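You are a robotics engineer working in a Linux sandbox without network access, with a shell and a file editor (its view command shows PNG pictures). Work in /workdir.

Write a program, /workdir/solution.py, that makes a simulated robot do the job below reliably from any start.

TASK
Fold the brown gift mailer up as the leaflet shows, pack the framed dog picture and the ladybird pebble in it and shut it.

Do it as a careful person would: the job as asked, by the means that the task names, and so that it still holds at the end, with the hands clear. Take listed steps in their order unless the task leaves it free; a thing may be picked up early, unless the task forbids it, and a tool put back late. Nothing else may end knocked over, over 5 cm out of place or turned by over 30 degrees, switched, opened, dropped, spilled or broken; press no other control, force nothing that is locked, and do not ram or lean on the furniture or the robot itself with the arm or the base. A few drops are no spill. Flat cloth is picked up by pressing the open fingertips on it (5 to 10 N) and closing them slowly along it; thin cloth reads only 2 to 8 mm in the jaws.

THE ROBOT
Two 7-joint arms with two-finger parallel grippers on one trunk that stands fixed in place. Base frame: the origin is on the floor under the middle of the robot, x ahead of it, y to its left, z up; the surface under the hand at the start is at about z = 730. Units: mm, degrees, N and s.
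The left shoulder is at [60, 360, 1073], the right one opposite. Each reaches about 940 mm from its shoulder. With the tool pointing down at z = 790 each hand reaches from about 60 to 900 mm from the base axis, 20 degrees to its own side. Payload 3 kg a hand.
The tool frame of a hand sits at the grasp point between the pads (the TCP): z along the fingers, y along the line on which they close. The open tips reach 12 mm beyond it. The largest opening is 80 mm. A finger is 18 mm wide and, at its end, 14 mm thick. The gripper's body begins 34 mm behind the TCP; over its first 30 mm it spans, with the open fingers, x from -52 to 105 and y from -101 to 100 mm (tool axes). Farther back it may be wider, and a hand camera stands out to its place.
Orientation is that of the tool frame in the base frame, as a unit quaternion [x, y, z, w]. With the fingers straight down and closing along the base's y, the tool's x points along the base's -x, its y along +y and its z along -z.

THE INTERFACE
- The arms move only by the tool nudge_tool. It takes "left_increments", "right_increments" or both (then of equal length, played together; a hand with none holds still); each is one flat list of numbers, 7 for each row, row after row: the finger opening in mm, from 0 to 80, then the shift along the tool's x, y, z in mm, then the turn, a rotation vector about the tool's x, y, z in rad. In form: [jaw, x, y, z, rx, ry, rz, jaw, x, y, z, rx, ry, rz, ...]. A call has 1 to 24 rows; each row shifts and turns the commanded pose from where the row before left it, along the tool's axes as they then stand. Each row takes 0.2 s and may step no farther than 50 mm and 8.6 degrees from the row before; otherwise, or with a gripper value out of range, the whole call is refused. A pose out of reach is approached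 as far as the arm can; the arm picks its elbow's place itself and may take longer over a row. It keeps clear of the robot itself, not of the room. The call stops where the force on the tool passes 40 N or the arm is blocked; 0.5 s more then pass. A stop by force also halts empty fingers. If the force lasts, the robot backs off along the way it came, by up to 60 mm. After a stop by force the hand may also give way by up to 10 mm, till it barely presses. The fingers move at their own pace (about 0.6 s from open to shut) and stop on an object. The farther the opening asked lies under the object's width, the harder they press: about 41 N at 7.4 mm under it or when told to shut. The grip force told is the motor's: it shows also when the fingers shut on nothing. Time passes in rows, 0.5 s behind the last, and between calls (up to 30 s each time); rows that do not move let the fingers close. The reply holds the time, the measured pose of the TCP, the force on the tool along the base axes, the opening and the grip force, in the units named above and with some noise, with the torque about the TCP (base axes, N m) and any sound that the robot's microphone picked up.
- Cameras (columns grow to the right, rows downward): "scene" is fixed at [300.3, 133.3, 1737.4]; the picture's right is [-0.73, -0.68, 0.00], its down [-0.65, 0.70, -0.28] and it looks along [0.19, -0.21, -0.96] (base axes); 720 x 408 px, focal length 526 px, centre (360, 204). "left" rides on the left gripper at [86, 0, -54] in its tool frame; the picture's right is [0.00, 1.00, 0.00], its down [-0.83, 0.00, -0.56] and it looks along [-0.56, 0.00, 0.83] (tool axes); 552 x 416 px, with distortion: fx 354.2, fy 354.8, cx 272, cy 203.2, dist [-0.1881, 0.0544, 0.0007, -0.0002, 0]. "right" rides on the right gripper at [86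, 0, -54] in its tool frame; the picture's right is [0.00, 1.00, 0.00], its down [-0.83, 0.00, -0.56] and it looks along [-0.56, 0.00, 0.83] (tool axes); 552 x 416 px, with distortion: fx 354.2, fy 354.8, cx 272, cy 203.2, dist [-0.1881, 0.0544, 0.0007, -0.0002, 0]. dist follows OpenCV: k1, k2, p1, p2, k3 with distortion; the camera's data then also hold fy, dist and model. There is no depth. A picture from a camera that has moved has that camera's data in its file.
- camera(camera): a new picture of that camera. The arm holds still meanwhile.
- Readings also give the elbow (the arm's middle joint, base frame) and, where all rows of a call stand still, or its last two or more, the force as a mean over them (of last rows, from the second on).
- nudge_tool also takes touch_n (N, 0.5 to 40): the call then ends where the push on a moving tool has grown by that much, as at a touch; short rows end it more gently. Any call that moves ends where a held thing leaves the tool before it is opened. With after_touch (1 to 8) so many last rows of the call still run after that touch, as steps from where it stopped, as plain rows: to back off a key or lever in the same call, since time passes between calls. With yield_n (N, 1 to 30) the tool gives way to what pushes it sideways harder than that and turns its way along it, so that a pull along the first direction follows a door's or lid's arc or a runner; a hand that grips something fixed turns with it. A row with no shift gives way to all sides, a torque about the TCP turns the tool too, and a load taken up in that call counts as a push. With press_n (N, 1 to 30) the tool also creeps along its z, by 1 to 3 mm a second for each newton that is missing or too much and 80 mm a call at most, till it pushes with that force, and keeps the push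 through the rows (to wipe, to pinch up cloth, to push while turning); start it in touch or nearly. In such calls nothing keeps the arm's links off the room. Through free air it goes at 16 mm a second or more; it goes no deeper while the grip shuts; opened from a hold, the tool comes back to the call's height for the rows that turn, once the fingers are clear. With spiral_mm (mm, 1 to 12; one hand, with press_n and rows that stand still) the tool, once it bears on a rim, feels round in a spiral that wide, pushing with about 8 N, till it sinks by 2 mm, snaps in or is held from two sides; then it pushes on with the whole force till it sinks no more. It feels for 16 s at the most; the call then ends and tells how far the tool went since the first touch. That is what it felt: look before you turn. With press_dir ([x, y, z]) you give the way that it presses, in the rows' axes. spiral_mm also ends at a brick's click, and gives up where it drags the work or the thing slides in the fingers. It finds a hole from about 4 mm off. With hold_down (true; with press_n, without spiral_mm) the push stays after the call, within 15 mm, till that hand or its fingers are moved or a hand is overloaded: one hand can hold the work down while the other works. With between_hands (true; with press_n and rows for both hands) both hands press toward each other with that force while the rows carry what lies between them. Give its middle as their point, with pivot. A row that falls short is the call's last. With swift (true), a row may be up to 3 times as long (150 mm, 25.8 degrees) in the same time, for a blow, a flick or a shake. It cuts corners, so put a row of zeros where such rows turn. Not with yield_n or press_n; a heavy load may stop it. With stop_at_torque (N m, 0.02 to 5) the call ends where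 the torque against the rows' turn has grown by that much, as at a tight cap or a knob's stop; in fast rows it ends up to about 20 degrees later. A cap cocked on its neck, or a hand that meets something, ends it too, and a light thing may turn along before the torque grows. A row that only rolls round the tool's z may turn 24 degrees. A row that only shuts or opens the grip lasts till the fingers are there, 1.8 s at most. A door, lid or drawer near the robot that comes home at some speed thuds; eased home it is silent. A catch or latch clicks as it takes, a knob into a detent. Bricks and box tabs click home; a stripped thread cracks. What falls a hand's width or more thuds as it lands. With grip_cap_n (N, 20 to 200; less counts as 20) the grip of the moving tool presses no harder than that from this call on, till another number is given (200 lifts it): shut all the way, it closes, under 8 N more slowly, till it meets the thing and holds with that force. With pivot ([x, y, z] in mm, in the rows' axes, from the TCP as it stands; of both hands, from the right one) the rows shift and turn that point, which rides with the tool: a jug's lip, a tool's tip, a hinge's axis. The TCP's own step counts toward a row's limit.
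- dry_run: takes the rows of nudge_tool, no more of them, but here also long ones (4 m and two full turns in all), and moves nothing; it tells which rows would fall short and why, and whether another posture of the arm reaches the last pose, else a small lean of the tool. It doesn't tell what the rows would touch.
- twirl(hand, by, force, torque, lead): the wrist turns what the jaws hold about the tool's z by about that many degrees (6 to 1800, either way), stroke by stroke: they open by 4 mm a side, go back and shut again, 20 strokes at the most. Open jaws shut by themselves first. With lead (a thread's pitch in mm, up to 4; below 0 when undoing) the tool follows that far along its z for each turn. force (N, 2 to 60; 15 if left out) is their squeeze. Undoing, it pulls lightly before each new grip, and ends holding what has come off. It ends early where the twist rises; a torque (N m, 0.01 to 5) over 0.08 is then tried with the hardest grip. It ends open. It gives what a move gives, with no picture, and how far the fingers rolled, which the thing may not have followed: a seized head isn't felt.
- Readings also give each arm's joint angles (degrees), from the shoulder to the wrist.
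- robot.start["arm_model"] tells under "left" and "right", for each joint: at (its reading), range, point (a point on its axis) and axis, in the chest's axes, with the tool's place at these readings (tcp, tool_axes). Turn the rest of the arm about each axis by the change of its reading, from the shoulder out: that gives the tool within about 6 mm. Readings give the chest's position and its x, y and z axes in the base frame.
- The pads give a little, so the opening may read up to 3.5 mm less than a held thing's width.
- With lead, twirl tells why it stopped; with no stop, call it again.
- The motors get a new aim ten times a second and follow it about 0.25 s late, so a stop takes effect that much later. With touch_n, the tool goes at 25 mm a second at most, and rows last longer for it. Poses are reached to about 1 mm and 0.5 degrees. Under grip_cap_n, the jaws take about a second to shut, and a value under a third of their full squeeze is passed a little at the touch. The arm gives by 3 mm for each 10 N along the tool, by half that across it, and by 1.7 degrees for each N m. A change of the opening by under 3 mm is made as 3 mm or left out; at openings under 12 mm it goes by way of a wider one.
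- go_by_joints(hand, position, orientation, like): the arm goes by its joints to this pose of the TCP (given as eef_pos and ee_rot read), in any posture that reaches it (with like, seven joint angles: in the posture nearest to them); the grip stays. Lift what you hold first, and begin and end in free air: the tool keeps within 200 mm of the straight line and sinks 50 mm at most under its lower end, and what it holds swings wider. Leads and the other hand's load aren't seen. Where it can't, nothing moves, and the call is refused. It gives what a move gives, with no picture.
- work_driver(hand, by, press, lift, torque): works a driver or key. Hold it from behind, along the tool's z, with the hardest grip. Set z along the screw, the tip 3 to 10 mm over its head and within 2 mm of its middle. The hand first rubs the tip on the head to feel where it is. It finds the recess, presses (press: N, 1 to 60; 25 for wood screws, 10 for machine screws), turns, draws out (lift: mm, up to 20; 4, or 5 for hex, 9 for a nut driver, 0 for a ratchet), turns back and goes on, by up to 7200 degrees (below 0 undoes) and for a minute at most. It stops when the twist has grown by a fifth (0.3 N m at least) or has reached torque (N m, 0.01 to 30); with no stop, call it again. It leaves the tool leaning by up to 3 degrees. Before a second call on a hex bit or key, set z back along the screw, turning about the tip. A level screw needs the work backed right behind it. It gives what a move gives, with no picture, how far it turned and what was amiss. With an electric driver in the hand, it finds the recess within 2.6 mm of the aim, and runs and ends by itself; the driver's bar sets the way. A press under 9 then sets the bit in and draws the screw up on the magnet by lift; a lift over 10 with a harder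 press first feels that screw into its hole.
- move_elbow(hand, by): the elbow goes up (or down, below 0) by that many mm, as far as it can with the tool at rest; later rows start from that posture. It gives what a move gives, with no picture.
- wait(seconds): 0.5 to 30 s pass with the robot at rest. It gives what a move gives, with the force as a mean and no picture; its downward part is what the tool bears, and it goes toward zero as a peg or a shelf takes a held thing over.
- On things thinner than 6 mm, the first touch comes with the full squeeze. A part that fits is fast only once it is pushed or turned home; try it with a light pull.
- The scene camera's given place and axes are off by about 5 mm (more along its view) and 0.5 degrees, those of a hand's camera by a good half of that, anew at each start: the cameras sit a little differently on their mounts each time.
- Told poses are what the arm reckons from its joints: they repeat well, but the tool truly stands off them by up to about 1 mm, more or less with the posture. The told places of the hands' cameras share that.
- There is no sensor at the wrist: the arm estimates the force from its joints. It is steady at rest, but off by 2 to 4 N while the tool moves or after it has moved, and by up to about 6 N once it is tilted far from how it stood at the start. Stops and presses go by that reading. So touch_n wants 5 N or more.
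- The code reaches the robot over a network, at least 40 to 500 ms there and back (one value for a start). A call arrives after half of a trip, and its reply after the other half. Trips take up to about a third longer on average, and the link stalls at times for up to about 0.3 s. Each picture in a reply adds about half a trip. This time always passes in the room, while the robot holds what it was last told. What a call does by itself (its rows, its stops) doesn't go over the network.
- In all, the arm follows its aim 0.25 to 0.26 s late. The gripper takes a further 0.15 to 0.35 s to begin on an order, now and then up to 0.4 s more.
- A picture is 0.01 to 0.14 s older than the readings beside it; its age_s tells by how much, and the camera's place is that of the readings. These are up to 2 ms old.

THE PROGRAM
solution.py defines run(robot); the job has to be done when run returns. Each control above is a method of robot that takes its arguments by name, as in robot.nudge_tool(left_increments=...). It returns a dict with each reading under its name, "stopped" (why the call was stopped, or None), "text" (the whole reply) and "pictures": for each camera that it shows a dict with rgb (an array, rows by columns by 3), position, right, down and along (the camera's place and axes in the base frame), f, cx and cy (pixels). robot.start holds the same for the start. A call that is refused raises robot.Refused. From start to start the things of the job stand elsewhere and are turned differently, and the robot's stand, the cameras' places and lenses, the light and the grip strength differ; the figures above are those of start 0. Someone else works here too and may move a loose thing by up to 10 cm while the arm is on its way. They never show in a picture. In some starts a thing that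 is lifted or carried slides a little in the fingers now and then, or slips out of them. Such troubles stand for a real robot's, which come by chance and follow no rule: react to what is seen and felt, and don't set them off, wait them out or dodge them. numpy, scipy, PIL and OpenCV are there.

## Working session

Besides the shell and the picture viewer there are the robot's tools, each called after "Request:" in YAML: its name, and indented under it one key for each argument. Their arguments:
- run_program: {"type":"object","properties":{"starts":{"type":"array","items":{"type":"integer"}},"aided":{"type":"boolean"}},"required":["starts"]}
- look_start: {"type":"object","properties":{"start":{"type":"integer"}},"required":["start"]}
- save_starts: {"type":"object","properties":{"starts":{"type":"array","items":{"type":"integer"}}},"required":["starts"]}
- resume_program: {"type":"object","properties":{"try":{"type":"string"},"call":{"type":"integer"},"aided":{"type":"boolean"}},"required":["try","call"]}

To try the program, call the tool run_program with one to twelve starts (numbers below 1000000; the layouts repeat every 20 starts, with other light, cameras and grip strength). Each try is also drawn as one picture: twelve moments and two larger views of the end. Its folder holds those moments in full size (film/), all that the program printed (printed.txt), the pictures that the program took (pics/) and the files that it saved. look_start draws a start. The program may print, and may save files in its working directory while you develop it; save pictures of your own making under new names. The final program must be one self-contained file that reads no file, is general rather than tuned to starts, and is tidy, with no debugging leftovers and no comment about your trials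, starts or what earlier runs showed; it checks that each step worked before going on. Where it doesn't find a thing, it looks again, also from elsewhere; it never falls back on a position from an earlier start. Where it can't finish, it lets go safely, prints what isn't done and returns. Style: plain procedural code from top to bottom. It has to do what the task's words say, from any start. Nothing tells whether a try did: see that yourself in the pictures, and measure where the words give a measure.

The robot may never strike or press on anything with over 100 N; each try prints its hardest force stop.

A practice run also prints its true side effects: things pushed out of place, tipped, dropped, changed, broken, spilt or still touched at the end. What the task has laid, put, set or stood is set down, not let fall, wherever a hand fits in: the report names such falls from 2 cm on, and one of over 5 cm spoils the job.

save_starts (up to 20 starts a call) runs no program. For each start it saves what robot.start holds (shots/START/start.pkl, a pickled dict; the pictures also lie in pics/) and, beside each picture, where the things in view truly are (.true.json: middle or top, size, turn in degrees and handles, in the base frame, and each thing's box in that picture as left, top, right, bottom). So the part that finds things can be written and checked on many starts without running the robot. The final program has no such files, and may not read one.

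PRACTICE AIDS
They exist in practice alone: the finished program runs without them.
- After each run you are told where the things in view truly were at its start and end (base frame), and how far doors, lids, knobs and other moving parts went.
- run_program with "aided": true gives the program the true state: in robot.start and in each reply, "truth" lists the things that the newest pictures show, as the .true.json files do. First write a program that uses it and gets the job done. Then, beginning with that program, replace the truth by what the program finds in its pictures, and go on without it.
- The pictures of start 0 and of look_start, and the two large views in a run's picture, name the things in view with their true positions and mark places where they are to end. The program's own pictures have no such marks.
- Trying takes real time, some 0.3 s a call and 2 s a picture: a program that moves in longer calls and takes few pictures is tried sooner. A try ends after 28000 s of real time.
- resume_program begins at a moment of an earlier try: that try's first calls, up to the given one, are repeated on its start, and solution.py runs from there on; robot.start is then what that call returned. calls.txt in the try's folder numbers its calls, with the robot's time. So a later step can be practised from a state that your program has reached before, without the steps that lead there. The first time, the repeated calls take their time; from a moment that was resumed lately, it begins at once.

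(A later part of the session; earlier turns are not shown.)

```bash
cd /workdir/dev; cat d_fold.py e_side.py
```

```text
# ---------------------------------------------------------------- the front and back walls

def land(point, z, x, jaw):
    """Waypoints that bring both fingertips down to just over flat card."""
    R = axes(z, x)
    low = (8 * np.sign(-R[2, 0]) if abs(R[2, 0]) > 0.05 else 0, 0)
    return [tip(point + w * W, z, x, jaw, pace, low) for w, pace in ((90, 45), (12, 25), (5, 5))]


def front_hand():
    """The hand that is best placed for the front wall, and the end of that wall which lies toward it."""
    skew = wrap(S['box'][2] + 90)
    s = int(np.sign(skew)) if abs(skew) > 25 else 1 if S['box'][1] > 0 else -1
    return s, s if abs(skew) < 90 else -s


def on_base(s, end):
    """Waypoints onto the base, the wrist leaning away from the front wall and toward its own side."""
    u, v, _ = V + box_frame()[1].T @ (1.0, -0.9 * s, 0)
    lean = unit([u * (u * end > 0), v, 0])
    return land((end * 42, 24, 0), down(lean, 35), -lean, 70)


def lift_front(s, end):
    """Push against the edge of the flat front wall and raise it by the finger's friction."""
    def finger(reach, w, pace, lean=-2):
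        return against((end * 50, -51.5 - reach, w), -V, down(-V, lean), end * U, 60, pace, V)

    go({s: [finger(29, 60, 45), finger(29, 14, 20)]})
    rest(s)
    go({s: [finger(29, 6, 4), finger(29, 0, 1.5)]})
    floor = lag(s)[2] - 3
    require(-2.6 < floor < 3, 'the front wall is not felt under the finger')
    go({s: [finger(29, floor + 8, 5), finger(67, floor + 8, 14), finger(67, floor + 3, 3),
            finger(65, floor + 0.7, 1.5), finger(59, floor + 0.2, 1.5)]})
    way = []
    for a in (0, 0, 0, 0, 1, 3, 7, 12, *range(18, 61, 6)):
        w = 59 * np.sin(np.radians(a))
        lean, depth = np.interp(w, [15, 40], [-2, 12]), np.interp(a, [35, 60], [0, 10])
        reach = 59 * np.cos(np.radians(a)) - np.interp(a, [0, 24], [0, 2]) - depth * np.sin(np.radians(lean))
        way.append(finger(reach, floor - 0.3 + w - depth, 23, lean))
    push(s, way, 12, V)


def fold_front():
    """Crease the front wall well past upright while the other hand holds the base down."""
    locate(scans={'front': range(0, 91, 6)})
    start = S['folds']['front']
    if start > 58:
        return
    s, end = front_hand()
    hold = on_base(-s, -end)
    go({-s: [above(hold[0], 60 * W)] + hold})
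    bear_down(-s, 26)
    confirm(s)
    go({s: [against((end * 50, -95, 110), -V, -W, end * U, 60, 45, V)]})
    hinge, z = np.array([end * 50, -51.5, 1.5]), down(-V, 12)
    if start < 20:
        lift_front(s, end)
    else:
        way = sweep(hinge, -V, W, 53, np.linspace(start - 8, 80, 6), z, end * U, 60, V)
        go({s: [above(way[0], (0, -25, 60)), above(way[0], -25 * V, 20)] + way})
    go({s: sweep(hinge, -V, W, 48, (90, 100, 110, 120, 128, 134), z, end * U, 60, V)})
    pause(12)
    go({s: [shifted(s, (0, -20, 25), 12), shifted(s, (0, -45, 50), 20), shifted(s, (end * 50, -45, 130))]})
    retire(s)
    go({-s: [shifted(-s, 15 * W, 6), hold[0]]})
    check_fold('front', 75, 58)


def pinch(end, jaw=0, pace=45, up=0, lean=0, back=0):
    """Waypoint with the jaws astride the upright front wall, which is raised by up and leans forward."""
    z = down(-V, lean)
    return tip(end * 40 * U + (back - 51.5) * V + (1.5 + up) * W - 22.5 * z, z, end * U, jaw, pace)


def on_wall(end, shut, pace=45, up=0):
    """Waypoint with the jaws astride the wall by which the mailer is moved: a locked side, or else the front."""
    if S['locked']:
        return tip((end * 80, -22, 40 + up), -W, -V, 0 if shut else 40, pace)
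    return pinch(end, 0 if shut else 60, pace, up, 8, -5 * (up > 10))


def holds_card(s):
    return 1.2 < opening(s) < 11


def grab_wall(s, end):
    go({s: [on_wall(end, False, 45, 130), on_wall(end, False, 30, 50)]})
    confirm(-s)
    rest(s)
    go({s: [on_wall(end, False, 15, 11), on_wall(end, False, 15), on_wall(end, True)]})
    go({s: [shifted(s)]})
    require(holds_card(s), 'the wall is not between the fingers')


def work_place():
    """Where the mailer is in easy reach of both hands; the flat blank stays near the edge, clear of what stands at the back."""
    x = max(440, S['edge'] + 80)
    return np.array([x if S['folds']['back'] > 50 else min(x, S['edge'] + 150), 0, -90])


def place_mailer(aside=0, slack=1):
    """Draw the mailer to the work place, or this far to the left of it."""
    for _ in range(5):
        start = S['box'].copy()
        change = work_place() + aside * V - start
        change[2] = wrap(change[2])
        if np.abs(change[:2]).max() < 10 * slack and abs(change[2]) < 3 * slack:
            return
        strokes = np.ceil(abs(change[2]) / 75)
        change[2] /= max(strokes, 1)
        s, end = front_hand()
        if S['locked']:
            s = end = 1 if 'right outer' in S['locked'] and start[1] < 0 else -1
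        grab_wall(s, end)
        way = []
        for part in np.linspace(0, 1, 9):
            set_box(*start + part * change)
            way.append(on_wall(end, True, 12, 1))
        go({s: way + [on_wall(end, True)] + [on_wall(end, False)] * 4 + [on_wall(end, False, 20, 50), on_wall(end, False, 45, 130)]})
        locate(scans={} if S['locked'] else {'front': range(60, 91, 5)})
    raise Trouble('the mailer does not stay at the work place')


def on_tuck(s, crease, a, jaw=0, pace=50, aside=0):
    """Waypoint with the jaws astride the side of the tuck flap, the lid rising at a degrees from the back crease."""
    along = mix(V, W, min(a, 105))
    z = -mix(s * U, along, 30)
    ahead = mix(V, W, min(a, 105) + 90) * (jaw / 2 if a > 105 else 0)
    return tip(crease + 180 * mix(V, W, a) + ahead + s * 52 * U + (12 - aside) * z, z, -along, jaw, pace)


def behind_lid(s, a, radius, pace=20):
    """Waypoint with the shut fingers behind the lid, this far from the back crease."""
    return sweep(s * 35 * U + 51.5 * V + 1.5 * W, V, W, radius, [a], down(V, np.interp(a, [100, 135], [0, 15])), -V, 0, U, pace)[0]


def hold_side(s):
    """Hold the mailer down by a flat side panel; returns the waypoints that leave it."""
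    hold = land((s * 180, 0, 0), -W, s * U, 60)
    ready(s, above(hold[0], 20 * W), 'top')
    go({s: hold})
    bear_down(s, 22)
    return [shifted(s, 15 * W, 6), hold[0]]


def raise_back(s=-1):
    """Lift the blank so that the hand s can take the tuck flap, and raise the back wall with the lid as a lever."""
    locate(scans={'back': range(0, 91, 6)})
    if S['folds']['back'] > 66:
        return
    place_mailer()
    front, back = -51.5 * V + 1.5 * W, 51.5 * V + 1.5 * W
    tilts = np.linspace(-19, 22, 16)
    grips = np.linspace((0, 211 - max(0, S['box'][0] - 410), 146), (0, 211, 107.5), 16)
    creases = [grip - 180 * mix(V, W, t) for grip, t in zip(grips, tilts)]
    edges = [crease - 103 * mix(V, W, t) - front for crease, t in zip(creases, tilts)]
    carry = [pinch(-s, 0, 50, edge[2], lean, edge[1]) for edge, lean in zip(edges, np.linspace(25, 12, 16))]
    grab_wall(-s, -s)
    ready(s, above(on_tuck(s, creases[0], tilts[0], 80, 45, 90), 50 * W), 'tuck')
    go({s: [on_tuck(s, creases[0], tilts[0], 80, 45, 70)]})
    S['lifted'][-s] = pose(-s)[0][2]
    go({-s: [carry[0][:3] + (15,)]}, carrying=True)
    pause(1)
    go({s: [on_tuck(s, creases[0], tilts[0], 80, 15), on_tuck(s, creases[0], tilts[0])]})
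    go({s: [shifted(s)]})
    require(holds_card(s) and holds_card(-s), 'the blank is not held by its front wall and its tuck flap')
    go({-s: carry[1:] + [pinch(-s, 60, lean=12)], s: [on_tuck(s, crease, t) for crease, t in zip(creases[1:], tilts[1:])]})
    S['lifted'].clear()

    z = down(-V, 10)
    tilts = np.linspace(22, 0, 10)
    hold = [tip(front - s * 45 * U + 46 * mix(V, W, t) + 1.5 * W, z, -V, 70, 50, (8, 0)) for t in tilts]
    creases = [front + 103 * mix(V, W, t) for t in tilts]
    go({-s: [pinch(-s, 60, 20, 80, 12), tip((-s * 45, -9, 100), z, -V, 70), tip((-s * 45, -9, 30), z, -V, 70, 15)]})
    go({-s: hold, s: [on_tuck(s, crease, np.degrees(np.arcsin((107.5 - crease[2]) / 180))) for crease in creases]})
    bear_down(-s, 22)
    go({s: [on_tuck(s, back, a) for a in (*range(40, 76, 5), *range(70, 39, -5))]})
    require(holds_card(s), 'the tuck flap has left the fingers')

    go({-s: [shifted(-s, (0, -10, 110), 25)]})
    leave = hold_side(-s)
    go({s: [on_tuck(s, back, a, 0 if a <= 105 else 30) for a in range(45, 141, 5)]})
    pause(5)
    go({s: [on_tuck(s, back, a, 30) for a in range(135, 74, -5)] + [on_tuck(s, back, 75, 80)]})
    go({s: [on_tuck(s, back, 75, 80, 20, 130)]})
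    go({-s: leave})
    check_fold('back', 77, 66)


def crease_back(s=-1):
    """Press the back wall far over, so that it stays upright and its ears lie low."""
    locate()
    place_mailer()
    leave = hold_side(-s)
    confirm(s)
    path = [(a, 180) for a in np.linspace(S['folds']['back'] - 15, 122, 10)] + [(130, 165), (138, 130), (144, 100), (144, 68)]
    way = [behind_lid(s, a, radius) for a, radius in path]
    ready(s, above(way[0], (s * 140, 10, 70)), 'side')
    go({s: [above(way[0], (0, 10, 70))[:2] + (0, 45), above(way[0], (0, 10, 10), 25)]})
    rest(s)
    go({s: way})
    push(s, [shifted(s)] * 12, 15, mix(V, W, 235))
    pause(5)
    go({s: way[:1:-1] + [above(way[2], (0, 15, 70)), above(way[2], (s * 160, 15, 80))[:2] + (80, 45)]})
    go({-s: leave})
    check_fold('back', 88, 83)


# ---------------------------------------------------------------- the ears and the side walls

def on_front(s, jaw=0, pace=45, lift=0):
    """Waypoint with the jaws astride the front wall near its end, the hand leaning out of the other's way."""
    up = mix(-V, W, 88.5)
    return tip(s * 54 * U - 51.5 * V + (1.5 + lift) * W + 39 * up, -mix(up, s * U, 22), s * U, jaw, pace)


def over_front(s):
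    return tip((s * 90, -62, 125), down(-V, 5), s * U, 44)


def hold_front(s):
    """Hold the mailer down by its front wall, and see with the other hand where that has left it."""
    go({s: [over_front(s)]})
    ready(s, over_front(s), 'wall')
    go({s: [above(on_front(s, 44), (0, -10, 45), 25)]})
    confirm(-s)
    rest(s)
    go({s: [above(on_front(s, 44), (0, -8, 0), 15), on_front(s, 44), on_front(s)]})
    go({s: [on_front(s, 0, 2, -4.5)]}, grip_cap_n=20)
    require(holds_card(s), 'the front wall is not between the fingers')
    S['folds']['front'] = 88.5
    locate([-s])


def drop_front(s):
    go({s: [shifted(s, 4 * W, 3)] + [shifted(s, 4 * W, jaw=44)] * 4 + [above(on_front(s, 44), (0, -10, 45), 20), over_front(s),
                                                                      tip((s * 230, -30, 150), -W, s * U, 44)]})


def round_ear(s, end, fold, wall, height, z, x, jaw, finger):
    """Waypoint at which a finger pushes an ear of the front (end -1) or back (end 1) wall round its crease."""
    up, inward = mix(end * V, W, wall), mix(end * V, W, wall + 90)
    return sweep(s * 80 * U + end * 51.5 * V + 1.5 * W + height * up, s * U, inward, 37, [fold], z, x, jaw, finger, 14)[0]


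def fold_front_ear(s):
    way = [round_ear(s, -1, fold, 88.5, 24, -W, -V, 80, -s * U) for fold in range(-40, 161, 20)]
    ready(s, above(way[0], 100 * W), 'side')
    go({s: [above(way[0], 30 * W)]})
    rest(s)
    go({s: way})
    pause(3)
    go({s: [shifted(s, (0, 18, 8), 10), shifted(s, (0, 18, 70), 25), shifted(s, (s * 80, 0, 110))]})


def fold_back_ear(s):
    """The hand first reaches in low, under the lid's wing, and then finishes the fold from above."""
    wall = np.clip(S['folds']['back'], 74, 82)
    way = [round_ear(s, 1, fold, wall + 8 * np.cos(np.radians(fold)), 19, down(s * U, 50), mix(W, -V, np.interp(fold, [-10, 40], [8, 0])),
                     np.interp(fold, [0, 60], [70, 14]), V) for fold in range(-36, 97, 12)]
    go({s: [above(way[0], (s * 70, -30, 70)), above(way[0], (s * 45, 0, 5), 30)]})
    rest(s)
    go({s: way})
    pause(3)
    go({s: [shifted(s, (s * 80, 0, 10), 20), shifted(s, (s * 110, -10, 70))]})
    way = [round_ear(s, 1, fold, 80 + 13 * np.cos(np.radians(fold)), 30, down(-V, np.interp(fold, [110, 160], [25, 14])), -V, 80, -s * U)
           for fold in range(40, 161, 12)]
    go({s: [tip((s * 220, 10, 80), -W, -V, 80), above(way[0], (s * 30, 0, 5), 30)]})
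    rest(s)
    go({s: way})
    pause(3)
    go({s: [shifted(s, (0, -22, 12), 10), shifted(s, (0, -35, 70), 25), tip((s * 190, -10, 150), -W, -V, 80)]})


def fold_ears(s):
    ears = [HAND[s] + ' front ear', HAND[s] + ' back ear']
    locate()
    place_mailer()
    hold_front(-s)
    fold_front_ear(s)
    fold_back_ear(s)
    drop_front(-s)
    S['folds'].update(dict.fromkeys(ears, 92.0), front=80.0)
    locate(scans={'back': range(55, 91, 5), 'front': range(65, 91, 5), **dict.fromkeys(ears, range(0, 91, 10))})
    require(min(S['folds'][ear] for ear in ears) > 65, 'an ear on the %s still stands out' % HAND[s])


def under_side(s, a, pace=23):
    """Waypoint with the outer finger's pad under the end of the side panel, raised by a degrees."""
    z = down(s * U, np.interp(a, [50, 85], [33, 5]))
    return sweep(s * 83 * U - 14 * V + 1.5 * W, s * U, W, 113, [a], z, -V, np.interp(a, [25, 55], [80, 20]), s * U, pace)[0]


def behind_side(s, a):
    """Waypoint with the inner finger's back against the end of the side panel, raised by a degrees."""
    z = down(s * U, np.interp(a, [45, 85], [20, 0]))
    return against(s * 83 * U - 14 * V + 1.5 * W + 125.5 * mix(s * U, W, a) + 11 * z, s * U, z, -V, 80, 23, -s * U)


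def over_side(s, fold, jaw):
    """Waypoint with the inner finger on the inner wall, which is folded over the upright outer wall."""
    crease = s * 83 * U + np.interp(fold, [90, 120], [-14, -1]) * V + 60.5 * W + 7 * mix(W, -s * U, fold / 2)
    radius = 42 + 6 * np.clip(4 * np.cos(np.radians(fold)), -1, 1)
    return sweep(crease, W, -s * U, radius, [fold], -W, -V, jaw, -s * U, 8)[0]


def astride_side(s, jaw, w, pace=4):
    """Waypoint with the jaws astride the side wall, the outer finger at its outer face."""
    return tip((s * (84.7 - jaw / 2), -1, w), -W, -V, jaw, pace)


def raise_side(s, lift):
    """While the other hand lifts the mailer, slip a finger under the side panel, and crease that upward."""
    first, held = under_side(s, 6), S['aim'][-s]
    ready(s, above(first, (s * 25, 0, 110)), 'side')
    S['lifted'][-s] = pose(-s)[0][2]
    go({-s: [above(held, (lift + 4) * W, 12)], s: [above(first, (s * 25, 0, 70)), above(first, (s * 25, 0, 10), 25)]}, carrying=True)
    rest(s)
    go({s: [above(first, (s * 12, 0, 0), 6), under_side(s, 6, 6)]}, carrying=True)
    go({-s: [above(held, 14 * W, 12), above(held, 0 * W, 3)]}, carrying=True)
    S['lifted'].clear()
    require(holds_card(-s), 'the front wall has left the fingers')
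    go({s: [under_side(s, a) for a in range(10, 89, 6)]})
    pause(3)
    go({s: [under_side(s, a) for a in range(80, 31, -8)] + [above(under_side(s, 32), (s * 30, 0, -5), 15)]})
    go({s: [shifted(s, (s * 20, 0, 110), jaw=80)]})


def right_back(s):
    """Push the back wall upright again by the top of the lid."""
    way = sweep(s * 45 * U + 51.5 * V + 1.5 * W, V, W, 174, range(54, 95, 5), -W, -V, 0, U)
    go({s: [shifted(s, (0, 0, 240 - tip_place(s)[2])), tip((s * 90, 170, 240), -W, -V, 0), above(way[0], (0, 15, 20))] + way
        + [way[-1], way[-4], above(way[-5], (0, 10, 70), 25), tip((s * 240, 20, 240), -W, -V, 80)]})
    S['folds']['back'] = 87.0


def close_side(s):
    """Stand the outer wall up, roll the inner wall over the ears and press its tab into the slot."""
    first = behind_side(s, 34)
    ready(s, above(first, (s * 40, 0, 100)), 'side')
    go({s: [above(first, (s * 40, 0, 0), 25)]})
    rest(s)
    way = [behind_side(s, a) for a in range(34, 91, 8)] + [over_side(s, fold, 80) for fold in range(10, 121, 10)]
    way += [over_side(s, 120, jaw) for jaw in (70, 60, 50, 42, 42)]
    way += [astride_side(s, jaw, w) for jaw, w in ((39, 35), (36, 25), (32, 21), (32, 21))]
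    S['heard'] = ''
    go({s: way})
    go({s: [astride_side(s, jaw, w, 0.5) for jaw, w in ((26, 22), (20, 23.5), (16, 25), (12.5, 26.5), (9.4, 28))]})
    for jaw in (9.4, 9.2, 9.7, 9.0, 9.4):
        go({s: [astride_side(s, 13, 19.5, 2)] * 2 + [astride_side(s, jaw, 19.5)] * 5 + [astride_side(s, jaw, 10, 1.5)] * 4})
        if 'click' in S['heard']:
            break
    go({s: [astride_side(s, 9.4, 19.5, 3)] + [tip((s * 80, -1, 20), -W, -V, 40)] * 2
        + [tip((s * 84, -12, 90), -W, -V, 40, 15), tip((s * 190, -10, 150), -W, -V, 80)]})
    require('click' in S['heard'], 'the tab of the %s side did not click into its slot' % HAND[s])


def fold_side(s):
    outer, top, inner = (HAND[s] + part for part in (' outer', ' top', ' inner'))
    first = not S['locked']
    locate(scans={outer: range(0, 91, 6)})
    place_mailer()
    hold_front(-s)
    if S['folds'][outer] < 36:
        raise_side(s, 60 if first else 40)
        if first:
            right_back(s)
        check_fold(outer, 46, 36, [s], range(0, 91, 6))
    close_side(s)
    walls = dict.fromkeys([outer, top, inner, HAND[s] + ' front ear', HAND[s] + ' back ear', 'front', 'back'], 89.5)
    S['folds'].update(walls)
    S['locked'].update(walls)
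    drop_front(-s)
```

```bash
cd /workdir/dev; cat f_pack.py g_run.py z_dev.py xrun.py
```

```text
# ---------------------------------------------------------------- packing

def upright(u, v, w, jaw, pace=45):
    """Waypoint with the fingers straight down and the camera facing the lid."""
    return tip((u, v, w), -W, -V, jaw, pace)


def look_into_box(s, name):
    go({s: [upright(0, 5, 200, 80)]})
    view = photo(s)
    for other in THINGS:
        seen = find_thing([view], other, 3)
        if other == name or seen is not None:
            S['things'][other] = seen
    go({s: [upright(s * 70, -15, 270, 80)]})
    retire(s)


def lies_within(name, side, front, back):
    if S['things'][name] is None:
        return False
    origin, frame = box_frame(S['things'][name])
    points = np.array([to_box(origin + frame @ point) for point in (CORNERS if name == 'picture' else BALL * (26, 20, 0))])
    return np.abs(points[:, 0]).max() < side and points[:, 1].min() > -front and points[:, 1].max() < back


def packed(name):
    """Whether a thing was last seen in the box, clear of where the tuck flap and the wings go."""
    return lies_within(name, 71, 46, 56)


def lower_into_box(s, name):
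    """Carry a held thing in from the front, clear of the lid, and lower it till the palm is at the walls' height."""
    u, w = THINGS[name]['u'], THINGS[name]['w']
    out = max(0, 240 - s * tip_place(s)[0])
    go({s: [shifted(s, (s * out, 0, 12), 20), upright(s * 240, -35, 45, 0, 25), upright(s * 165, -35, 85, 0, 25)]}, carrying=True)
    locate([-s])
    go({s: [upright(u, -35, 85, 0, 25)]}, carrying=True)
    confirm(-s)
    slide = slide_in_hand(s, name)
    require(-10 < slide < 20, 'the %s has slid too far in the fingers' % name)
    go({s: [upright(u, -13 - slide, 85, 0, 12), upright(u, -13 - slide, 76, 0, 9)]}, carrying=True)
    feel(s, [upright(u, -12 - slide, 40, 0, 5), upright(u, -10 - slide, w, 0, 3)])
    require(tip_place(s)[2] < 32, 'the %s does not go down into the box' % name)


def draw_inward(s, name):
    """Press the shut fingers on a thing in the box and draw it toward its place."""
    u, v, _ = to_box(np.r_[S['things'][name][:2], TABLE])
    spot = np.clip(u, -44, 44), np.clip(v, -32, -12)
    by = np.clip(THINGS[name]['u'] - u, -20, 20), min(THINGS[name]['offset'] - 10 - v, -4 - spot[1]), 0
    go({s: [upright(s * 200, -35, 130, 0), upright(spot[0], -35, 100, 0), upright(*spot, 40, 0, 12)]})
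    feel(s, [upright(*spot, 15, 0, 2)])
    go({s: [shifted(s, by, 3), shifted(s, by + 10 * W, 5), upright(spot[0] + by[0], -20, 85, 0, 15), upright(0, -25, 180, 80)]})
    look_into_box(s, name)


def fetch(name):
    """Pick a thing up from the table; where it lies too near the box for the palm, the box is drawn away for that."""
    s = carrier(name)
    u, v, _ = to_box(np.r_[S['things'][name][:2], TABLE])
    if np.hypot(u, v) < 215:
        place_mailer(S['things'][name][1] + s * 235)
        set_aside(name)
        locate()
    place_mailer(slack=3)
    return pick(name)


def pack(name):
    width, u = THINGS[name]['width'], THINGS[name]['u']
    locate()
    if S['things'][name] is None or lies_within(name, 100, 70, 70):
        go({1: [upright(200, -20, 230, 80)]})
        look_into_box(1, name)
    if lies_within(name, 85, 58, 62):
        if not packed(name):
            draw_inward(1, name)
        return require(packed(name), 'the %s lies too near a wall' % name)
    s, place = fetch(name)
    try:
        lower_into_box(s, name)
    except Trouble:
        if holds(s, name):
            height = 85 if abs(tip_place(s)[0]) < 200 else 45
            go({s: [shifted(s, (0, 0, height - tip_place(s)[2]), 10), upright(s * 240, -35, height, 0, 25)]}, carrying=True)
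            put_down(s, name, place)
        raise
    S['lifted'].clear()
    go({s: [shifted(s, -2.5 * np.sign(u) * U, jaw=width + 6)] * 5 + [upright(u, -14, 85, width + 6, 15), upright(0, -25, 180, 80)]})
    look_into_box(s, name)
    require(packed(name), 'the %s does not lie well in the box' % name)


# ---------------------------------------------------------------- shutting

def on_rim(s, w, pace=45):
    """Waypoint with both fingertips on the front wall's upper edge."""
    return tip((s * 24, -52.5, w), down(-V, 8), -V, 70, pace)


def hold_rim(s):
    ready(s, tip((s * 200, -40, 130), -W, -V, 70), 'side')
    go({s: [on_rim(s, 100), on_rim(s, 70, 15)]})
    confirm(-s)
    rest(s)
    go({s: [on_rim(s, 62, 4), on_rim(s, 53, 2)]})
    require(3.5 < lag(s)[2] < 11, 'the fingers do not bear on the front wall')


def leave_rim(s):
    go({s: [on_rim(s, 63, 3), on_rim(s, 100, 20), tip((s * 230, -50, 130), -W, -V, 70)]})


def by_tuck(s, fold, jaw=0, pace=6, aside=0):
    """Waypoint with the jaws astride the side of the tuck flap, which is folded forward from the upright lid."""
    along = mix(W, -V, fold)
    z = -mix(s * U, along, 11)
    return tip(50.5 * V + 159.5 * W + 31 * along + s * (48 + aside) * U, z, along, jaw, pace)


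def fold_tuck(s=1):
    locate(scans={'tuck': range(0, 91, 6)})
    start = S['folds']['tuck']
    if start > 45:
        return
    place_mailer(slack=3)
    hold_rim(-s)
    ready(s, by_tuck(s, 2, 60, 45, 170), 'level')
    go({s: [by_tuck(s, start, 60, 45, 90), by_tuck(s, start, 60, 45, 45)]})
    rest(s)
    go({s: [by_tuck(s, start, 60, 15), by_tuck(s, start)]})
    go({s: [shifted(s)]})
    require(holds_card(s), 'the tuck flap is not between the fingers')
    go({s: [by_tuck(s, fold) for fold in np.linspace(start, 110, 19)]})
    pause(4)
    go({s: [by_tuck(s, fold) for fold in range(104, 61, -6)] + [by_tuck(s, 62, 40)] * 4
        + [by_tuck(s, 62, 40, 15, 45), by_tuck(s, 30, 60, 45, 110), by_tuck(s, 2, 60, 45, 170)]})
    leave_rim(-s)
    check_fold('tuck', 60, 45)


def by_wing(s, fold, jaw=60, pace=14):
    """Waypoint at which the front finger of a level hand pushes a wing round its crease."""
    return sweep(s * 72 * U + 51.5 * V + 108 * W, s * U, -V, 38, [fold], -s * U, W, jaw, -V, pace)[0]


def astride_wing(s, jaw, pace=5):
    """Waypoint with the jaws round the lid and its folded wing."""
    return tip((s * 35, 53 - jaw / 2, 108), -s * U, W, jaw, pace)


def fold_wing(s):
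    locate()
    hold_rim(-s)
    first = by_wing(s, -20)
    ready(s, above(first, (s * 110, 0, 80)), 'level')
    go({s: [above(first, (s * 70, 0, 30)), above(first, (s * 30, 0, 0), 25)]})
    rest(s)
    go({s: [by_wing(s, fold) for fold in range(-20, 141, 10)]})
    go({s: [by_wing(s, 140, jaw) for jaw in (52, 44, 36, 30, 30)] + [astride_wing(s, jaw) for jaw in (26, 22, 18, 14, 14)]})
    pause(3)
    go({s: [astride_wing(s, jaw) for jaw in (18, 22, 22, 22)] + [above(astride_wing(s, 22), (s * 55, 0, 0), 8),
                                                                above(astride_wing(s, 22), (s * 170, 0, 60))]})
    leave_rim(-s)
    check_fold(HAND[s] + ' wing', 95, 75)


def behind_box(s, gap, w=42, u=0, pace=45):
    """Waypoint with both fingertips behind the back wall, the wrist leaning back and to its own side."""
    z = -mix(mix(W, s * U, 28), V, 40)
    return tip((s * u, 53.5 + gap, w), z, V, 56, pace, (-9, 0))


def on_lid(s, point, pace=8, lean=0):
    """Waypoint with the shut fingers' rear corner at a point, turned so that the palm reaches over the lid and leaning onto it."""
    return tip(np.asarray(point) - s * 22 * U, down(s * U, lean), mix(-V, s * U, 30), 0, pace, (-8, -s * 12))


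def shut_lid(s=-1):
    """Draw the lid down by the tuck flap, guide that inside the front wall and press the lid home, against the other hand."""
    locate(scans={'lid': range(0, 91, 6), 'tuck': range(40, 101, 6)})
    start = S['folds']['lid']
    way = []
    for lid, tuck in ((3, min(S['folds']['tuck'], 80)), (8, 85), (20, 94), (42, 96), (50, 104), (56, 111), (61, 110), (65, 107)):
        lid = max(lid, min(start, 50))
        point = 52.5 * V + 60.5 * W + 99.5 * mix(W, -V, lid) + 40 * mix(W, -V, lid + tuck) + 1.5 * mix(W, -V, lid + tuck - 90)
        way.append(on_lid(s, point, lean=np.interp(lid, [44, 56], [0, 8])))
    ready(s, tip((s * 150, -60, 240), -W, mix(-V, s * U, 30), 0), 'side')
    go({s: [tip((s * 10, -60, 215), -W, mix(-V, s * U, 30), 0), above(way[0], 35 * W), above(way[0], 8 * W, 15)]})
    confirm(-s)
    ready(-s, behind_box(-s, 25, 150, 220), 'behind')
    rest(s)
    go({s: way[:4]})
    go({-s: [behind_box(-s, 25, 70, 80), behind_box(-s, 20)]})
    rest(-s)
    go({-s: [behind_box(-s, 0, pace=5)]})
    go({s: way[4:] + [on_lid(s, (0, -57, 63), 4, 8), on_lid(s, (0, -58, 52), 4, 8), on_lid(s, (0, -65, 22), 5), on_lid(s, (0, -65, 13), 2)]})
    pause(3)
    go({s: [on_lid(s, (0, -67, 25), 3), on_lid(s, (0, -75, 110), 20), tip((s * 200, -40, 160), -W, -V, 80)]})
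    go({-s: [behind_box(-s, 20, pace=8), behind_box(-s, 25, 130, 60), behind_box(-s, 25, 150, 200)]})
    S['folds'].update(lid=90.0, tuck=90.0)
    locate(scans={'lid': range(0, 91, 3), 'tuck': range(40, 101, 6)})
    require(S['folds']['lid'] > 84 and S['folds']['tuck'] > 75, 'the lid is not shut')


# ---------------------------------------------------------------- the job

def let_go():
    """Set down what is lifted, open the fingers and back away."""
    for s, z in S['lifted'].items():
        drop = pose(s)[0][2] - z
        if opening(s) > 1.2 and drop > 2:
            try:
                feel(s, [shifted(s, -drop * W, 5)])
            except Trouble:
                pass
    S['lifted'].clear()
    for s in HAND:
        p, R = pose(s)
        if p[2] < TABLE + 260:
            rest(s)
            jaw = min(80, max(opening(s) + 10, 30))
            for waypoints in ([(p + W, R, jaw, 45)] * 4 + [(p - 60 * R[:, 2], R, jaw, 12)], [(p - 60 * R[:, 2] + 70 * W, R, jaw, 20)]):
                try:
                    go({s: waypoints})
                except Trouble:
                    pass


def steps():
    return [('find the mailer', survey),
            *[('move the %s aside' % name, set_aside, name) for name in THINGS],
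            ('fold the front wall', fold_front),
            ('raise the back wall', raise_back),
            ('crease the back wall', crease_back),
            *[('fold the %s ears' % HAND[s], fold_ears, s) for s in (1, -1)],
            *[('lock the %s side' % HAND[s], fold_side, s) for s in (-1, 1)],
            *[('pack the %s' % name, pack, name) for name in THINGS],
            ('fold the tuck flap', fold_tuck),
            *[('fold the %s wing' % HAND[s], fold_wing, s) for s in (1, -1)],
            ('shut the lid', shut_lid)]


def run(robot):
    begin(robot)
    left = steps()
    tries = 0
    while left and tries < 5:
        what, step, *arguments = left[0]
        try:
            step(*arguments)
            left, tries = left[1:], 0
        except (Trouble, robot.Refused) as trouble:
            print('Could not %s: %s' % (what, trouble))
            let_go()
            tries += 1
    print('Not done: ' + ', '.join(step[0] for step in left) if left else 'The mailer is folded, packed and shut.')


# ================================================================ development wrapper
import pickle, traceback, time as _time
np.set_printoptions(precision=1, suppress=True, linewidth=200)
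LOG=[]; TRACE=open('trace.txt','w'); DEV=dict(first=0,last=99,tries=4,setup=None)
def _truth_of(r):
    t=r.get('truth') or []
    return t.get('things',t) if isinstance(t,dict) else t
def _short(n): return n.replace('brown gift mailer ','').replace('left ','L').replace('right ','R').replace('lid wing','wing').replace('wall top','top').replace(' wall','').replace(' flap','').replace(' ','')
def _tstr(t):
    T={x['name']:x for x in t}; m=T.get('brown gift mailer')
    return ('T%s y%.1f t%d '%(np.array(m['centre']),m['yaw'],m['tilt']) if m else 'T? ')+' '.join(DEV.get('fmt','%s=%.0f')%(_short(n),x['now']) for n,x in sorted(T.items()) if 'now' in x and abs(x['now'])>2.5)+''.join(' %s%s/%.0f/%s'%(k,[int(v) for v in x['centre']],x['yaw'],x.get('tilt')) for n,x in T.items() for k in ('dog','pebble') if k in n)
def _where(): return '>'.join('%s:%d'%(f.name,f.lineno) for f in traceback.extract_stack() if f.filename.endswith('solution.py') and f.name not in ('run','_where','call','_run','<module>','go','locate_','note'))
def note(*a): print(*a,file=TRACE,flush=True)
class Spy:
    def __init__(s,r): s.r=r; s.Refused=r.Refused; s.start=r.start; s.n=0; s.truth=[]
    def __getattr__(s,k):
        def call(**kw):
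            s.n+=1
            try: r=getattr(s.r,k)(**kw)
            except s.Refused as e: note('#%d'%s.n,k,_where(),'REFUSED',str(e)[:300]); raise
            if k=='camera':
                s.truth=_truth_of(r)
                LOG.append(dict(n=s.n,cam=kw['camera'],truth=s.truth,where=_where(),**{q:pickle.loads(pickle.dumps(S[q])) for q in ('box','folds','locked','mount','things')},**{q:S['reply'][q] for q in S['reply'] if q=='time' or 'eef' in q or 'ee_rot' in q or 'opening' in q}))
                pickle.dump(LOG,open('log.pkl','wb')); note('#%d'%s.n,'cam',kw['camera'],_where(),_tstr(s.truth))
            else:
                M=box_frame()[1]; hs=[h for h in (1,-1) if HAND[h]+'_increments' in kw or kw.get('hand')==HAND[h]]; out=''
                for h in hs:
                    n=HAND[h]; p=np.array(r[n+'_eef_pos']); R=Rotation.from_quat(r[n+'_ee_rot']).as_matrix()
                    out+=' |%s tip%s F%s o%.1f g%.0f q%s'%(n[0],to_box(p+12*R[:,2]),np.round(M.T@r[n+'_ft_force']).astype(int),r[n+'_opening'],r[n+'_grasp_force'],np.round(r[n+'_joint angles']).astype(int))
                snd=[l[l.index('heard'):][:60] for l in r['text'].split('\n') if 'heard' in l]
                note('#%d'%s.n,'t%.0f'%r['time'],k[:5],_where(),re.sub(r'\s+',' ',out),'STOP '+r['stopped'][:140] if r['stopped'] else '',*snd,'||',_tstr(_truth_of(r)) if _truth_of(r) else '')
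            return r
        return call
_fit=fit_mailer
def fit_mailer(views,calibrate=False):
    q=_fit(views,calibrate)
    note('   fit %.2f'%q,S['box'],' '.join('%s=%.0f'%(_short(n),a) for n,a in S['folds'].items() if abs(a)>2.5 and n not in S['locked']),S['mount'] if calibrate else '')
    return q
_find=find_thing
def find_thing(views,name,floor=0):
    p=_find(views,name,floor); note('   thing',name,p); return p
_slide=slide_in_hand
def slide_in_hand(s,name):
    p=_slide(s,name); note('   slide',name,'%.1f'%p); return p
def run(robot):
    begin(robot); S['robot']=spy=Spy(robot)
    if DEV.get('state'): S.update(pickle.loads(bytes.fromhex(DEV['state'])))
    if DEV['setup']: DEV['setup']()
    for k,(what,step,*arguments) in enumerate(steps()):
        if not DEV['first']<=k<=DEV['last']: continue
        note('==',k,what,'from call',spy.n); pickle.dump({q:S[q] for q in S if q not in ('robot','reply','aim')},open('state%d.pkl'%k,'wb'))
        for tries in range(DEV['tries']):
            try: step(*arguments); break
            except (Trouble,robot.Refused) as e:
                msg=['TROUBLE',k,what,'call',spy.n,str(e)[:130],[f'{f.name}:{f.lineno}' for f in traceback.extract_tb(e.__traceback__)][1:-1]]
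                print(*msg); note(*msg); spy.camera(camera='scene'); let_go()
        else: print('GAVE UP'); return
    print('END t',S['reply']['time']); spy.camera(camera='scene')
def run(robot):
    begin(robot); S['robot']=spy=Spy(robot); S.update(pickle.loads(bytes.fromhex(DEV['state'])))
    try: exp()
    except Trouble as e: print('TROUBLE',e,[f'{f.name}:{f.lineno}' for f in traceback.extract_tb(e.__traceback__)][1:-1])
```

```bash
cd /workdir/dev; cat tr.sh st.py; ls /workdir; ls /workdir/runs | tail -20
```

```text
#!/bin/bash
# tr.sh RUN [first last]: compact trace
awk -v a=${2:-0} -v b=${3:-9999} '{ if ($1 ~ /^#/) { n=substr($1,2)+0 } if (n>=a && n<=b) print }' /workdir/runs/$1*/trace.txt | sed -E 's/dog\[.*//; s/; the commanded pose is now the measured one//; s/ q\[[^]]*\]//g; s/>photo:[0-9]+//; s/stopped in //; s/ nudge / /' | sed -E "${DROP:-s/zzz//}" | cut -c1-${W:-300}
"""st.py RUNDIR STEP [extra.py...]: build a dev solution that starts with the state saved before that step."""
import sys, pickle, glob, re, subprocess, numpy as np
run=glob.glob('/workdir/runs/%s*'%sys.argv[1])[0]; k=int(sys.argv[2])
st=pickle.load(open(f'{run}/state{k}.pkl','rb')); st.pop('heard',None)
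open('/workdir/tmp/_state.py','w').write('\nDEV.update(first=%d,state=%r)\n'%(k,pickle.dumps(st,protocol=2).hex()))
subprocess.run(['./mk.sh','/workdir/tmp/_state.py',*sys.argv[3:]])
print(run.split('/')[-1],[l for l in open(run+'/trace.txt') if l.startswith('== %d '%k)], open(run+'/calls.txt').read().count('\n'))
dev
pics
runs
shots
solution.py
start0
tmp
056_start12
057_start11
058_start100
058_start101
058_start103
058_start105
058_start106
058_start107
058_start109
058_start110
058_start114
058_start115
059_start114
060_start114
061_start115
062_start115
063_start105
063_start106
063_start109
063_start112
```

```bash
cd /workdir/dev; grep -n '^==\|TROUBLE' /workdir/runs/063_start106/trace.txt | cut -c1-200; W=330 ./tr.sh 063_start106 95 165
```

```text
1:== 0 find the mailer from call 0
11:== 1 move the picture aside from call 6
26:== 2 move the pebble aside from call 18
41:== 3 fold the front wall from call 30
67:== 4 raise the back wall from call 52
117:== 5 crease the back wall from call 95
125:TROUBLE 5 crease the back wall call 101 stopped in row 2 (right hand): the force on the tool passed its limit at 40 N (the readings are from after the stop); the commande ['crease_back:908', 'hold
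155:== 6 fold the right ears from call 127
193:== 7 fold the left ears from call 158
231:== 8 lock the left side from call 189
251:TROUBLE 8 lock the left side call 205 stopped in row 10 (right hand): the force on the tool passed its limit at 40 N (the readings are from after the stop); the command ['fold_side:1079', 'raise_s
299:== 9 lock the right side from call 247
345:TROUBLE 9 lock the right side call 284 the tab of the right side did not click into its slot ['fold_side:1083', 'close_side:1069']
388:TROUBLE 9 lock the right side call 313 stopped in row 17 (right hand): the force on the tool passed its limit at 44 N (the readings are from after the stop); the command ['fold_side:1083', 'close_
432:TROUBLE 9 lock the right side call 342 the mailer is not to be seen in the shape that it should have ['fold_side:1077', 'hold_front:946']
476:TROUBLE 9 lock the right side call 371 the mailer is not to be seen in the shape that it should have ['fold_side:1076', 'place_mailer:834']
#95 cam left raise_back:901>check_fold:601>locate:584 T[466.   2. 731.] y-90.0 t0  
   fit 0.80 [465.5   2.2 -89.3] front=75 back=76 
== 5 crease the back wall from call 95
#96 t187 crease_back:906>locate:580>retire:545  |r tip[225.2 -2.3 319.1] F[0 0 0] o80.1 g0 |l tip[-224.9 2.6 319.4] F[2 1 0] o79.9 g0  || T[466.   2. 731.] y-90.0 t0  
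#97 cam right crease_back:906>locate:584 T[466.   2. 731.] y-90.0 t0  
#98 cam left crease_back:906>locate:584 T[466.   2. 731.] y-90.0 t0  
   fit 0.81 [465.5   2.4 -89.2] front=75 back=76 
#99 t189 go_by crease_back:908>hold_side:854>ready:217  |r tip[179.6 -0.5 109.4] F[ 0 1 -1] o80.1 g0  || T[466.   2. 731.] y-90.0 t0 back=76 front=76 
#100 t191 crease_back:908>hold_side:855  |r tip[180.7 0.8 5.5] F[-1 1 1] o60.1 g0  || T[466.   2. 731.] y-90.0 t0 back=76 front=76 
#101 t192 crease_back:908>hold_side:856>bear_down:210>push:204  |r tip[180.9 0.5 3.4] F[0 1 1] o60.1 g0 STOP row 2 (right hand): the force on the tool passed its limit at 40 N (the readings are from after the stop); the commanded pose is  || T[466.   2. 732.] y-90.0 t0 back=76 front=76 
TROUBLE 5 crease the back wall call 101 row 2 (right hand): the force on the tool passed its limit at 40 N (the readings are from after the stop); the commande ['crease_back:908', 'hold_side:856', 'bear_down:210', 'push:204']
#102 cam scene  T[466.   2. 732.] y-90.0 t0 back=76 front=76 
#103 t194 let_go:1315  |r tip[181.1 0.8 63.6] F[-1 0 -2] o70.0 g0  || T[466.   2. 732.] y-90.0 t0 back=76 front=76 
#104 t196 let_go:1315  |r tip[181.2 0.3 133.2] F[-1 0 -1] o70.0 g0  || T[466.   2. 732.] y-90.0 t0 back=76 front=76 
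#105 t197 go_by crease_back:906>locate:580>retire:544>ready:217  |r tip[225. -3.5 320.3] F[-1 0 0] o70.0 g0  || T[466.   2. 732.] y-90.0 t0  
#106 t198 crease_back:906>locate:580>retire:545  |r tip[224.9 -2.8 319.8] F[-1 0 0] o80.1 g0 |l tip[-224.8 2.9 319.6] F[1 0 0] o79.9 g0  || T[466.   2. 732.] y-90.0 t0  
#107 cam right crease_back:906>locate:584 T[466.   2. 732.] y-90.0 t0  
#108 cam left crease_back:906>locate:584 T[466.   2. 732.] y-90.0 t0  
   fit 0.81 [465.4   2.2 -89.3] front=75 back=76 
#109 t200 go_by crease_back:908>hold_side:854>ready:217  |r tip[179.6 -0. 109.6] F[0 0 0] o80.1 g0  || T[466.   2. 732.] y-90.0 t0 back=76 front=76 
#110 t202 crease_back:908>hold_side:855  |r tip[180.4 0.5 5. ] F[-1 1 -1] o60.1 g0  || T[466.   2. 732.] y-90.0 t0 back=76 front=76 
#111 t205 crease_back:908>hold_side:856>bear_down:210>push:204  |r tip[180. 0.7 3.2] F[ 2 -6 23] o59.8 g0  || T[466.   2. 732.] y-90.0 t0 back=76 front=76 
#112 t206 crease_back:909>confirm:593>retire:545  |l tip[-225.1 2.3 319.8] F[2 1 0] o79.9 g0  || T[466.   2. 732.] y-90.0 t0 back=76 front=76 
#113 cam left crease_back:909>confirm:594 T[466.   2. 732.] y-90.0 t0 back=76 front=76 
   fit 0.69 [465.2   2.5 -89.4] front=76 back=76 
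#114 t209 go_by crease_back:912>ready:217  |l tip[-181.7 157.7 228.6] F[1 0 0] o79.9 g0  || T[466.   2. 732.] y-90.0 t0 back=76 front=76 
#115 t211 crease_back:913  |l tip[-42.7 158.5 167.7] F[2 1 0] o0.0 g27  || T[466.   2. 732.] y-90.0 t0 back=76 front=76 
#116 t216 crease_back:915  |l tip[-42.7 -36.6 87.3] F[ 0 -1 1] o0.0 g26  || T[466.   2. 731.] y-90.0 t0 back=135 front=76 lid=6 
#117 t218 crease_back:915  |l tip[-42.5 5.5 44.1] F[ 2 -2 9] o0.0 g26  || T[466.   2. 731.] y-90.0 t0 back=141 front=76 Lbackear=-7 lid=9 Rbackear=-7 
#118 t220 crease_back:916>push:204  |l tip[-42.5 0. 35.3] F[ 2 2 15] o0.0 g27  || T[466.   2. 731.] y-90.0 t0 back=149 front=69 Lbackear=-27 lid=11 Rbackear=-27 
#119 t226 wait crease_back:917>pause:226   || T[466.   2. 731.] y-90.0 t0 back=153 front=67 Lbackear=-46 lid=5 Rbackear=-46 
#120 t231 crease_back:918  |l tip[-41.8 106.1 167.9] F[ 2 -1 0] o0.0 g26  || T[465.   3. 732.] y-89.0 t0 back=90 front=67 Lbackear=-20 Rbackear=-20 
#121 t233 crease_back:918  |l tip[-202.2 121.6 248.3] F[2 1 0] o80.1 g0  || T[465.   3. 732.] y-89.0 t0 back=90 front=67 Lbackear=-20 Rbackear=-20 
#122 t235 crease_back:919  |r tip[180.2 -0.4 80. ] F[ 0 0 -1] o60.1 g0  || T[464.   2. 731.] y-89.0 t0 back=90 front=67 Lbackear=-20 Rbackear=-20 
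#123 t237 go_by crease_back:920>check_fold:601>locate:580>retire:544>ready:217  |r tip[225.7 -2.9 319.9] F[ 0 1 -1] o60.1 g0  || T[464.   2. 731.] y-89.0 t0 back=90 Lbackear=-20 Rbackear=-20 
#124 t240 go_by crease_back:920>check_fold:601>locate:580>retire:544>ready:217  |l tip[-225.2 2.7 320.2] F[ 2 1 -2] o80.1 g0  || T[464.   2. 731.] y-89.0 t0 Lbackear=-20 Rbackear=-20 
#125 t241 crease_back:920>check_fold:601>locate:580>retire:545  |r tip[224.5 -2.5 320.2] F[0 2 0] o80.1 g0 |l tip[-224.9 3.2 320. ] F[1 1 0] o80.1 g0  || T[464.   2. 731.] y-89.0 t0 Lbackear=-20 Rbackear=-20 
#126 cam right crease_back:920>check_fold:601>locate:584 T[464.   2. 731.] y-89.0 t0 Lbackear=-20 Rbackear=-20 
#127 cam left crease_back:920>check_fold:601>locate:584 T[464.   2. 731.] y-89.0 t0 Lbackear=-20 Rbackear=-20 
   fit 0.72 [464.    2.2 -89. ] front=66 back=90 
== 6 fold the right ears from call 127
#128 t242 fold_ears:991>locate:580>retire:545  |r tip[224.7 -4.1 320. ] F[0 2 1] o80.1 g0 |l tip[-224.3 4. 320. ] F[1 1 0] o80.1 g0  || T[464.   2. 731.] y-89.0 t0 Lbackear=-20 Rbackear=-20 
#129 cam right fold_ears:991>locate:584 T[464.   2. 731.] y-89.0 t0 Lbackear=-20 Rbackear=-20 
#130 cam left fold_ears:991>locate:584 T[464.   2. 731.] y-89.0 t0 Lbackear=-20 Rbackear=-20 
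   fit 0.72 [463.9   2.2 -89. ] front=66 back=90 
#131 t244 fold_ears:993>hold_front:937  |l tip[-88.6 -60.8 124.7] F[2 0 0] o44.0 g0  || T[464.   2. 731.] y-89.0 t0 back=90 front=67 Lbackear=-20 
#132 t246 go_by fold_ears:993>hold_front:938>ready:217  |l tip[-90.1 -61.8 125.1] F[2 0 0] o44.0 g0  || T[464.   2. 731.] y-89.0 t0 back=90 front=67 Lbackear=-20 
#133 t247 fold_ears:993>hold_front:939  |l tip[-53.7 -63.2 85.7] F[2 1 1] o44.0 g0  || T[464.   2. 731.] y-89.0 t0 back=90 front=67 Lbackear=-20 
#134 t248 fold_ears:993>hold_front:940>confirm:593>retire:545  |r tip[224.4 -4.1 320. ] F[ 1 -1 0] o80.1 g0  || T[464.   2. 731.] y-89.0 t0 back=90 front=67 Lbackear=-20 
#135 cam right fold_ears:993>hold_front:940>confirm:594 T[464.   2. 731.] y-89.0 t0 back=90 front=67 Lbackear=-20 
   fit 0.73 [464.2   2.1 -89. ] front=66 back=90 
#136 t251 fold_ears:993>hold_front:942  |l tip[-53.7 -52.7 42.2] F[ 1 -2 10] o2.9 g34  || T[464.   4. 732.] y-89.0 t0 back=86 front=88 Lbackear=-20 
#137 t252 fold_ears:993>hold_front:943  |l tip[-53.7 -52.4 42.1] F[ 1 -3 19] o2.9 g20  || T[464.   4. 732.] y-89.0 t0 back=86 front=89 Lbackear=-20 
#138 t253 fold_ears:993>hold_front:946>locate:580>retire:545  |r tip[224.4 -4.4 320.2] F[ 1 -1 0] o80.1 g0  || T[464.   4. 732.] y-89.0 t0 back=86 front=89 Lbackear=-20 
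#139 cam right fold_ears:993>hold_front:946>locate:584 T[464.   4. 732.] y-89.0 t0 back=86 front=89 Lbackear=-20 
   fit 0.66 [464.    3.8 -88.8] front=89 back=86 
#140 t257 go_by fold_ears:994>fold_front_ear:962>ready:217  |r tip[147.3 -85. 124.6] F[ 0 2 -1] o80.1 g0  || T[464.   4. 732.] y-89.0 t0 back=86 front=89 Lbackear=-20 
#141 t258 fold_ears:994>fold_front_ear:963  |r tip[147.8 -86. 55.6] F[ 1 -1 -1] o80.1 g0  || T[464.   4. 732.] y-89.0 t0 back=86 front=89 Lbackear=-20 
#142 t261 fold_ears:994>fold_front_ear:965  |r tip[ 99.2 -30.2 24.8] F[0 1 0] o80.1 g0  || T[465.   4. 732.] y-88.0 t0 back=86 front=89 Lbackear=-20 Rbackear=-20 Rfrontear=166 
#143 t265 wait fold_ears:994>fold_front_ear:966>pause:226   || T[465.   4. 732.] y-88.0 t0 back=86 front=89 Lbackear=-20 Rbackear=-20 Rfrontear=166 
#144 t268 fold_ears:994>fold_front_ear:967  |r tip[178.8 -29.1 135.6] F[ 0 0 -1] o80.1 g0  || T[465.   4. 732.] y-89.0 t0 back=86 front=89 Lbackear=-20 Rfrontear=95 
#145 t271 fold_ears:995>fold_back_ear:975  |r tip[153.4 39.9 23.8] F[-2 0 -1] o70.0 g0  || T[465.   4. 732.] y-89.0 t0 back=86 front=89 Lbackear=-20 Rbackear=-20 Rfrontear=95 
#146 t275 fold_ears:995>fold_back_ear:977  |r tip[82.8 1.9 20.6] F[ 0 -1 0] o14.1 g0  || T[464.   4. 732.] y-89.0 t0 back=91 front=89 Rbackear=100 Rfrontear=98 
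#147 t278 wait fold_ears:995>fold_back_ear:978>pause:226   || T[464.   4. 732.] y-89.0 t0 back=91 front=89 Rbackear=99 Rfrontear=97 
#148 t280 fold_ears:995>fold_back_ear:979  |r tip[193.5 -8.9 89.5] F[-1 0 0] o14.1 g0  || T[464.   4. 732.] y-89.0 t0 back=90 front=89 Lbackear=-20 
#149 t285 fold_ears:995>fold_back_ear:982  |r tip[193.3 36.8 40.4] F[0 1 0] o79.6 g0  || T[464.   4. 732.] y-89.0 t0 back=90 front=89 Lbackear=-20 Rbackear=55 
#150 t289 fold_ears:995>fold_back_ear:984  |r tip[100.2 42. 32.4] F[ 0 -1 -3] o79.6 g0  || T[465.   4. 732.] y-89.0 t0 back=72 front=89 Rbackear=162 Rfrontear=95 
#151 t292 wait fold_ears:995>fold_back_ear:985>pause:226   || T[465.   4. 732.] y-89.0 t0 back=72 front=89 Rbackear=162 Rfrontear=95 
#152 t295 fold_ears:995>fold_back_ear:986  |r tip[190.8 -10.8 149.3] F[ 0 1 -1] o79.6 g0  || T[465.   4. 732.] y-89.0 t0 back=72 front=89 Lbackear=-20 Rfrontear=95 
#153 t299 fold_ears:996>drop_front:950  |l tip[-229.9 -29.8 149.7] F[1 0 0] o44.2 g0  || T[465.   4. 731.] y-89.0 t0 Lbackear=-20 Rbackear=93 Rfrontear=95 
#154 t302 go_by fold_ears:998>locate:580>retire:544>ready:217  |r tip[225. -4.1 320.2] F[ 1 1 -2] o79.6 g0  || T[465.   4. 731.] y-89.0 t0 back=73 front=77 Lbackear=-20 Rfrontear=95 
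#155 t303 go_by fold_ears:998>locate:580>retire:544>ready:217  |l tip[-225.3 5.1 320. ] F[2 0 0] o44.2 g0  || T[465.   4. 731.] y-89.0 t0 Lbackear=-20 Rbackear=93 Rfrontear=95 
#156 t305 fold_ears:998>locate:580>retire:545  |r tip[225. -6. 320.3] F[0 0 0] o79.6 g0 |l tip[-224.5 4.7 319.8] F[3 0 0] o80.1 g0  || T[465.   4. 731.] y-89.0 t0 Lbackear=-20 Rbackear=93 Rfrontear=95 
#157 cam right fold_ears:998>locate:584 T[465.   4. 731.] y-89.0 t0 Lbackear=-20 Rbackear=93 Rfrontear=95 
#158 cam left fold_ears:998>locate:584 T[465.   4. 731.] y-89.0 t0 Lbackear=-20 Rbackear=93 Rfrontear=95 
   fit 0.51 [465.    3.8 -88.6] front=77 back=87 lid=3 Rfrontear=92 Rbackear=92 
   fit 0.76 [465.    3.9 -88.6] front=76 back=73 Rfrontear=92 Rbackear=92 
   fit 0.76 [465.    3.9 -88.6] front=76 back=73 Rfrontear=92 Rbackear=92 
== 7 fold the left ears from call 158
#159 t307 fold_ears:991>locate:580>retire:545  |r tip[224.8 -6.3 320.2] F[ 0 -1 0] o79.6 g0 |l tip[-224.6 5. 320. ] F[1 0 0] o80.1 g0  || T[465.   4. 731.] y-89.0 t0 Lbackear=-20 Rbackear=93 Rfrontear=95 
#160 cam right fold_ears:991>locate:584 T[465.   4. 731.] y-89.0 t0 Lbackear=-20 Rbackear=93 Rfrontear=95 
#161 cam left fold_ears:991>locate:584 T[465.   4. 731.] y-89.0 t0 Lbackear=-20 Rbackear=93 Rfrontear=95 
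   fit 0.76 [465.    4.  -88.6] front=76 back=73 Rfrontear=92 Rbackear=92 
#162 t309 fold_ears:993>hold_front:937  |r tip[ 90.1 -62.9 125.1] F[ 2 1 -1] o43.8 g0  || T[465.   4. 731.] y-89.0 t0 back=73 front=77 Rbackear=93 Rfrontear=95 
#163 t311 go_by fold_ears:993>hold_front:938>ready:217  |r tip[ 89.9 -61.9 125.3] F[ 1 -1 0] o43.8 g0  || T[465.   4. 731.] y-89.0 t0 back=73 front=77 Rbackear=93 Rfrontear=95 
#164 t312 fold_ears:993>hold_front:939  |r tip[ 53.7 -62.9 85.2] F[-1 -1 -1] o43.8 g0  || T[465.   4. 731.] y-89.0 t0 back=73 front=77 Rbackear=93 Rfrontear=95 
#165 t313 fold_ears:993>hold_front:940>confirm:593>retire:545  |l tip[-224.7 4.9 320.1] F[1 0 0] o80.1 g0  || T[465.   4. 731.] y-89.0 t0 back=73 front=77 Rbackear=93 Rfrontear=95 
```

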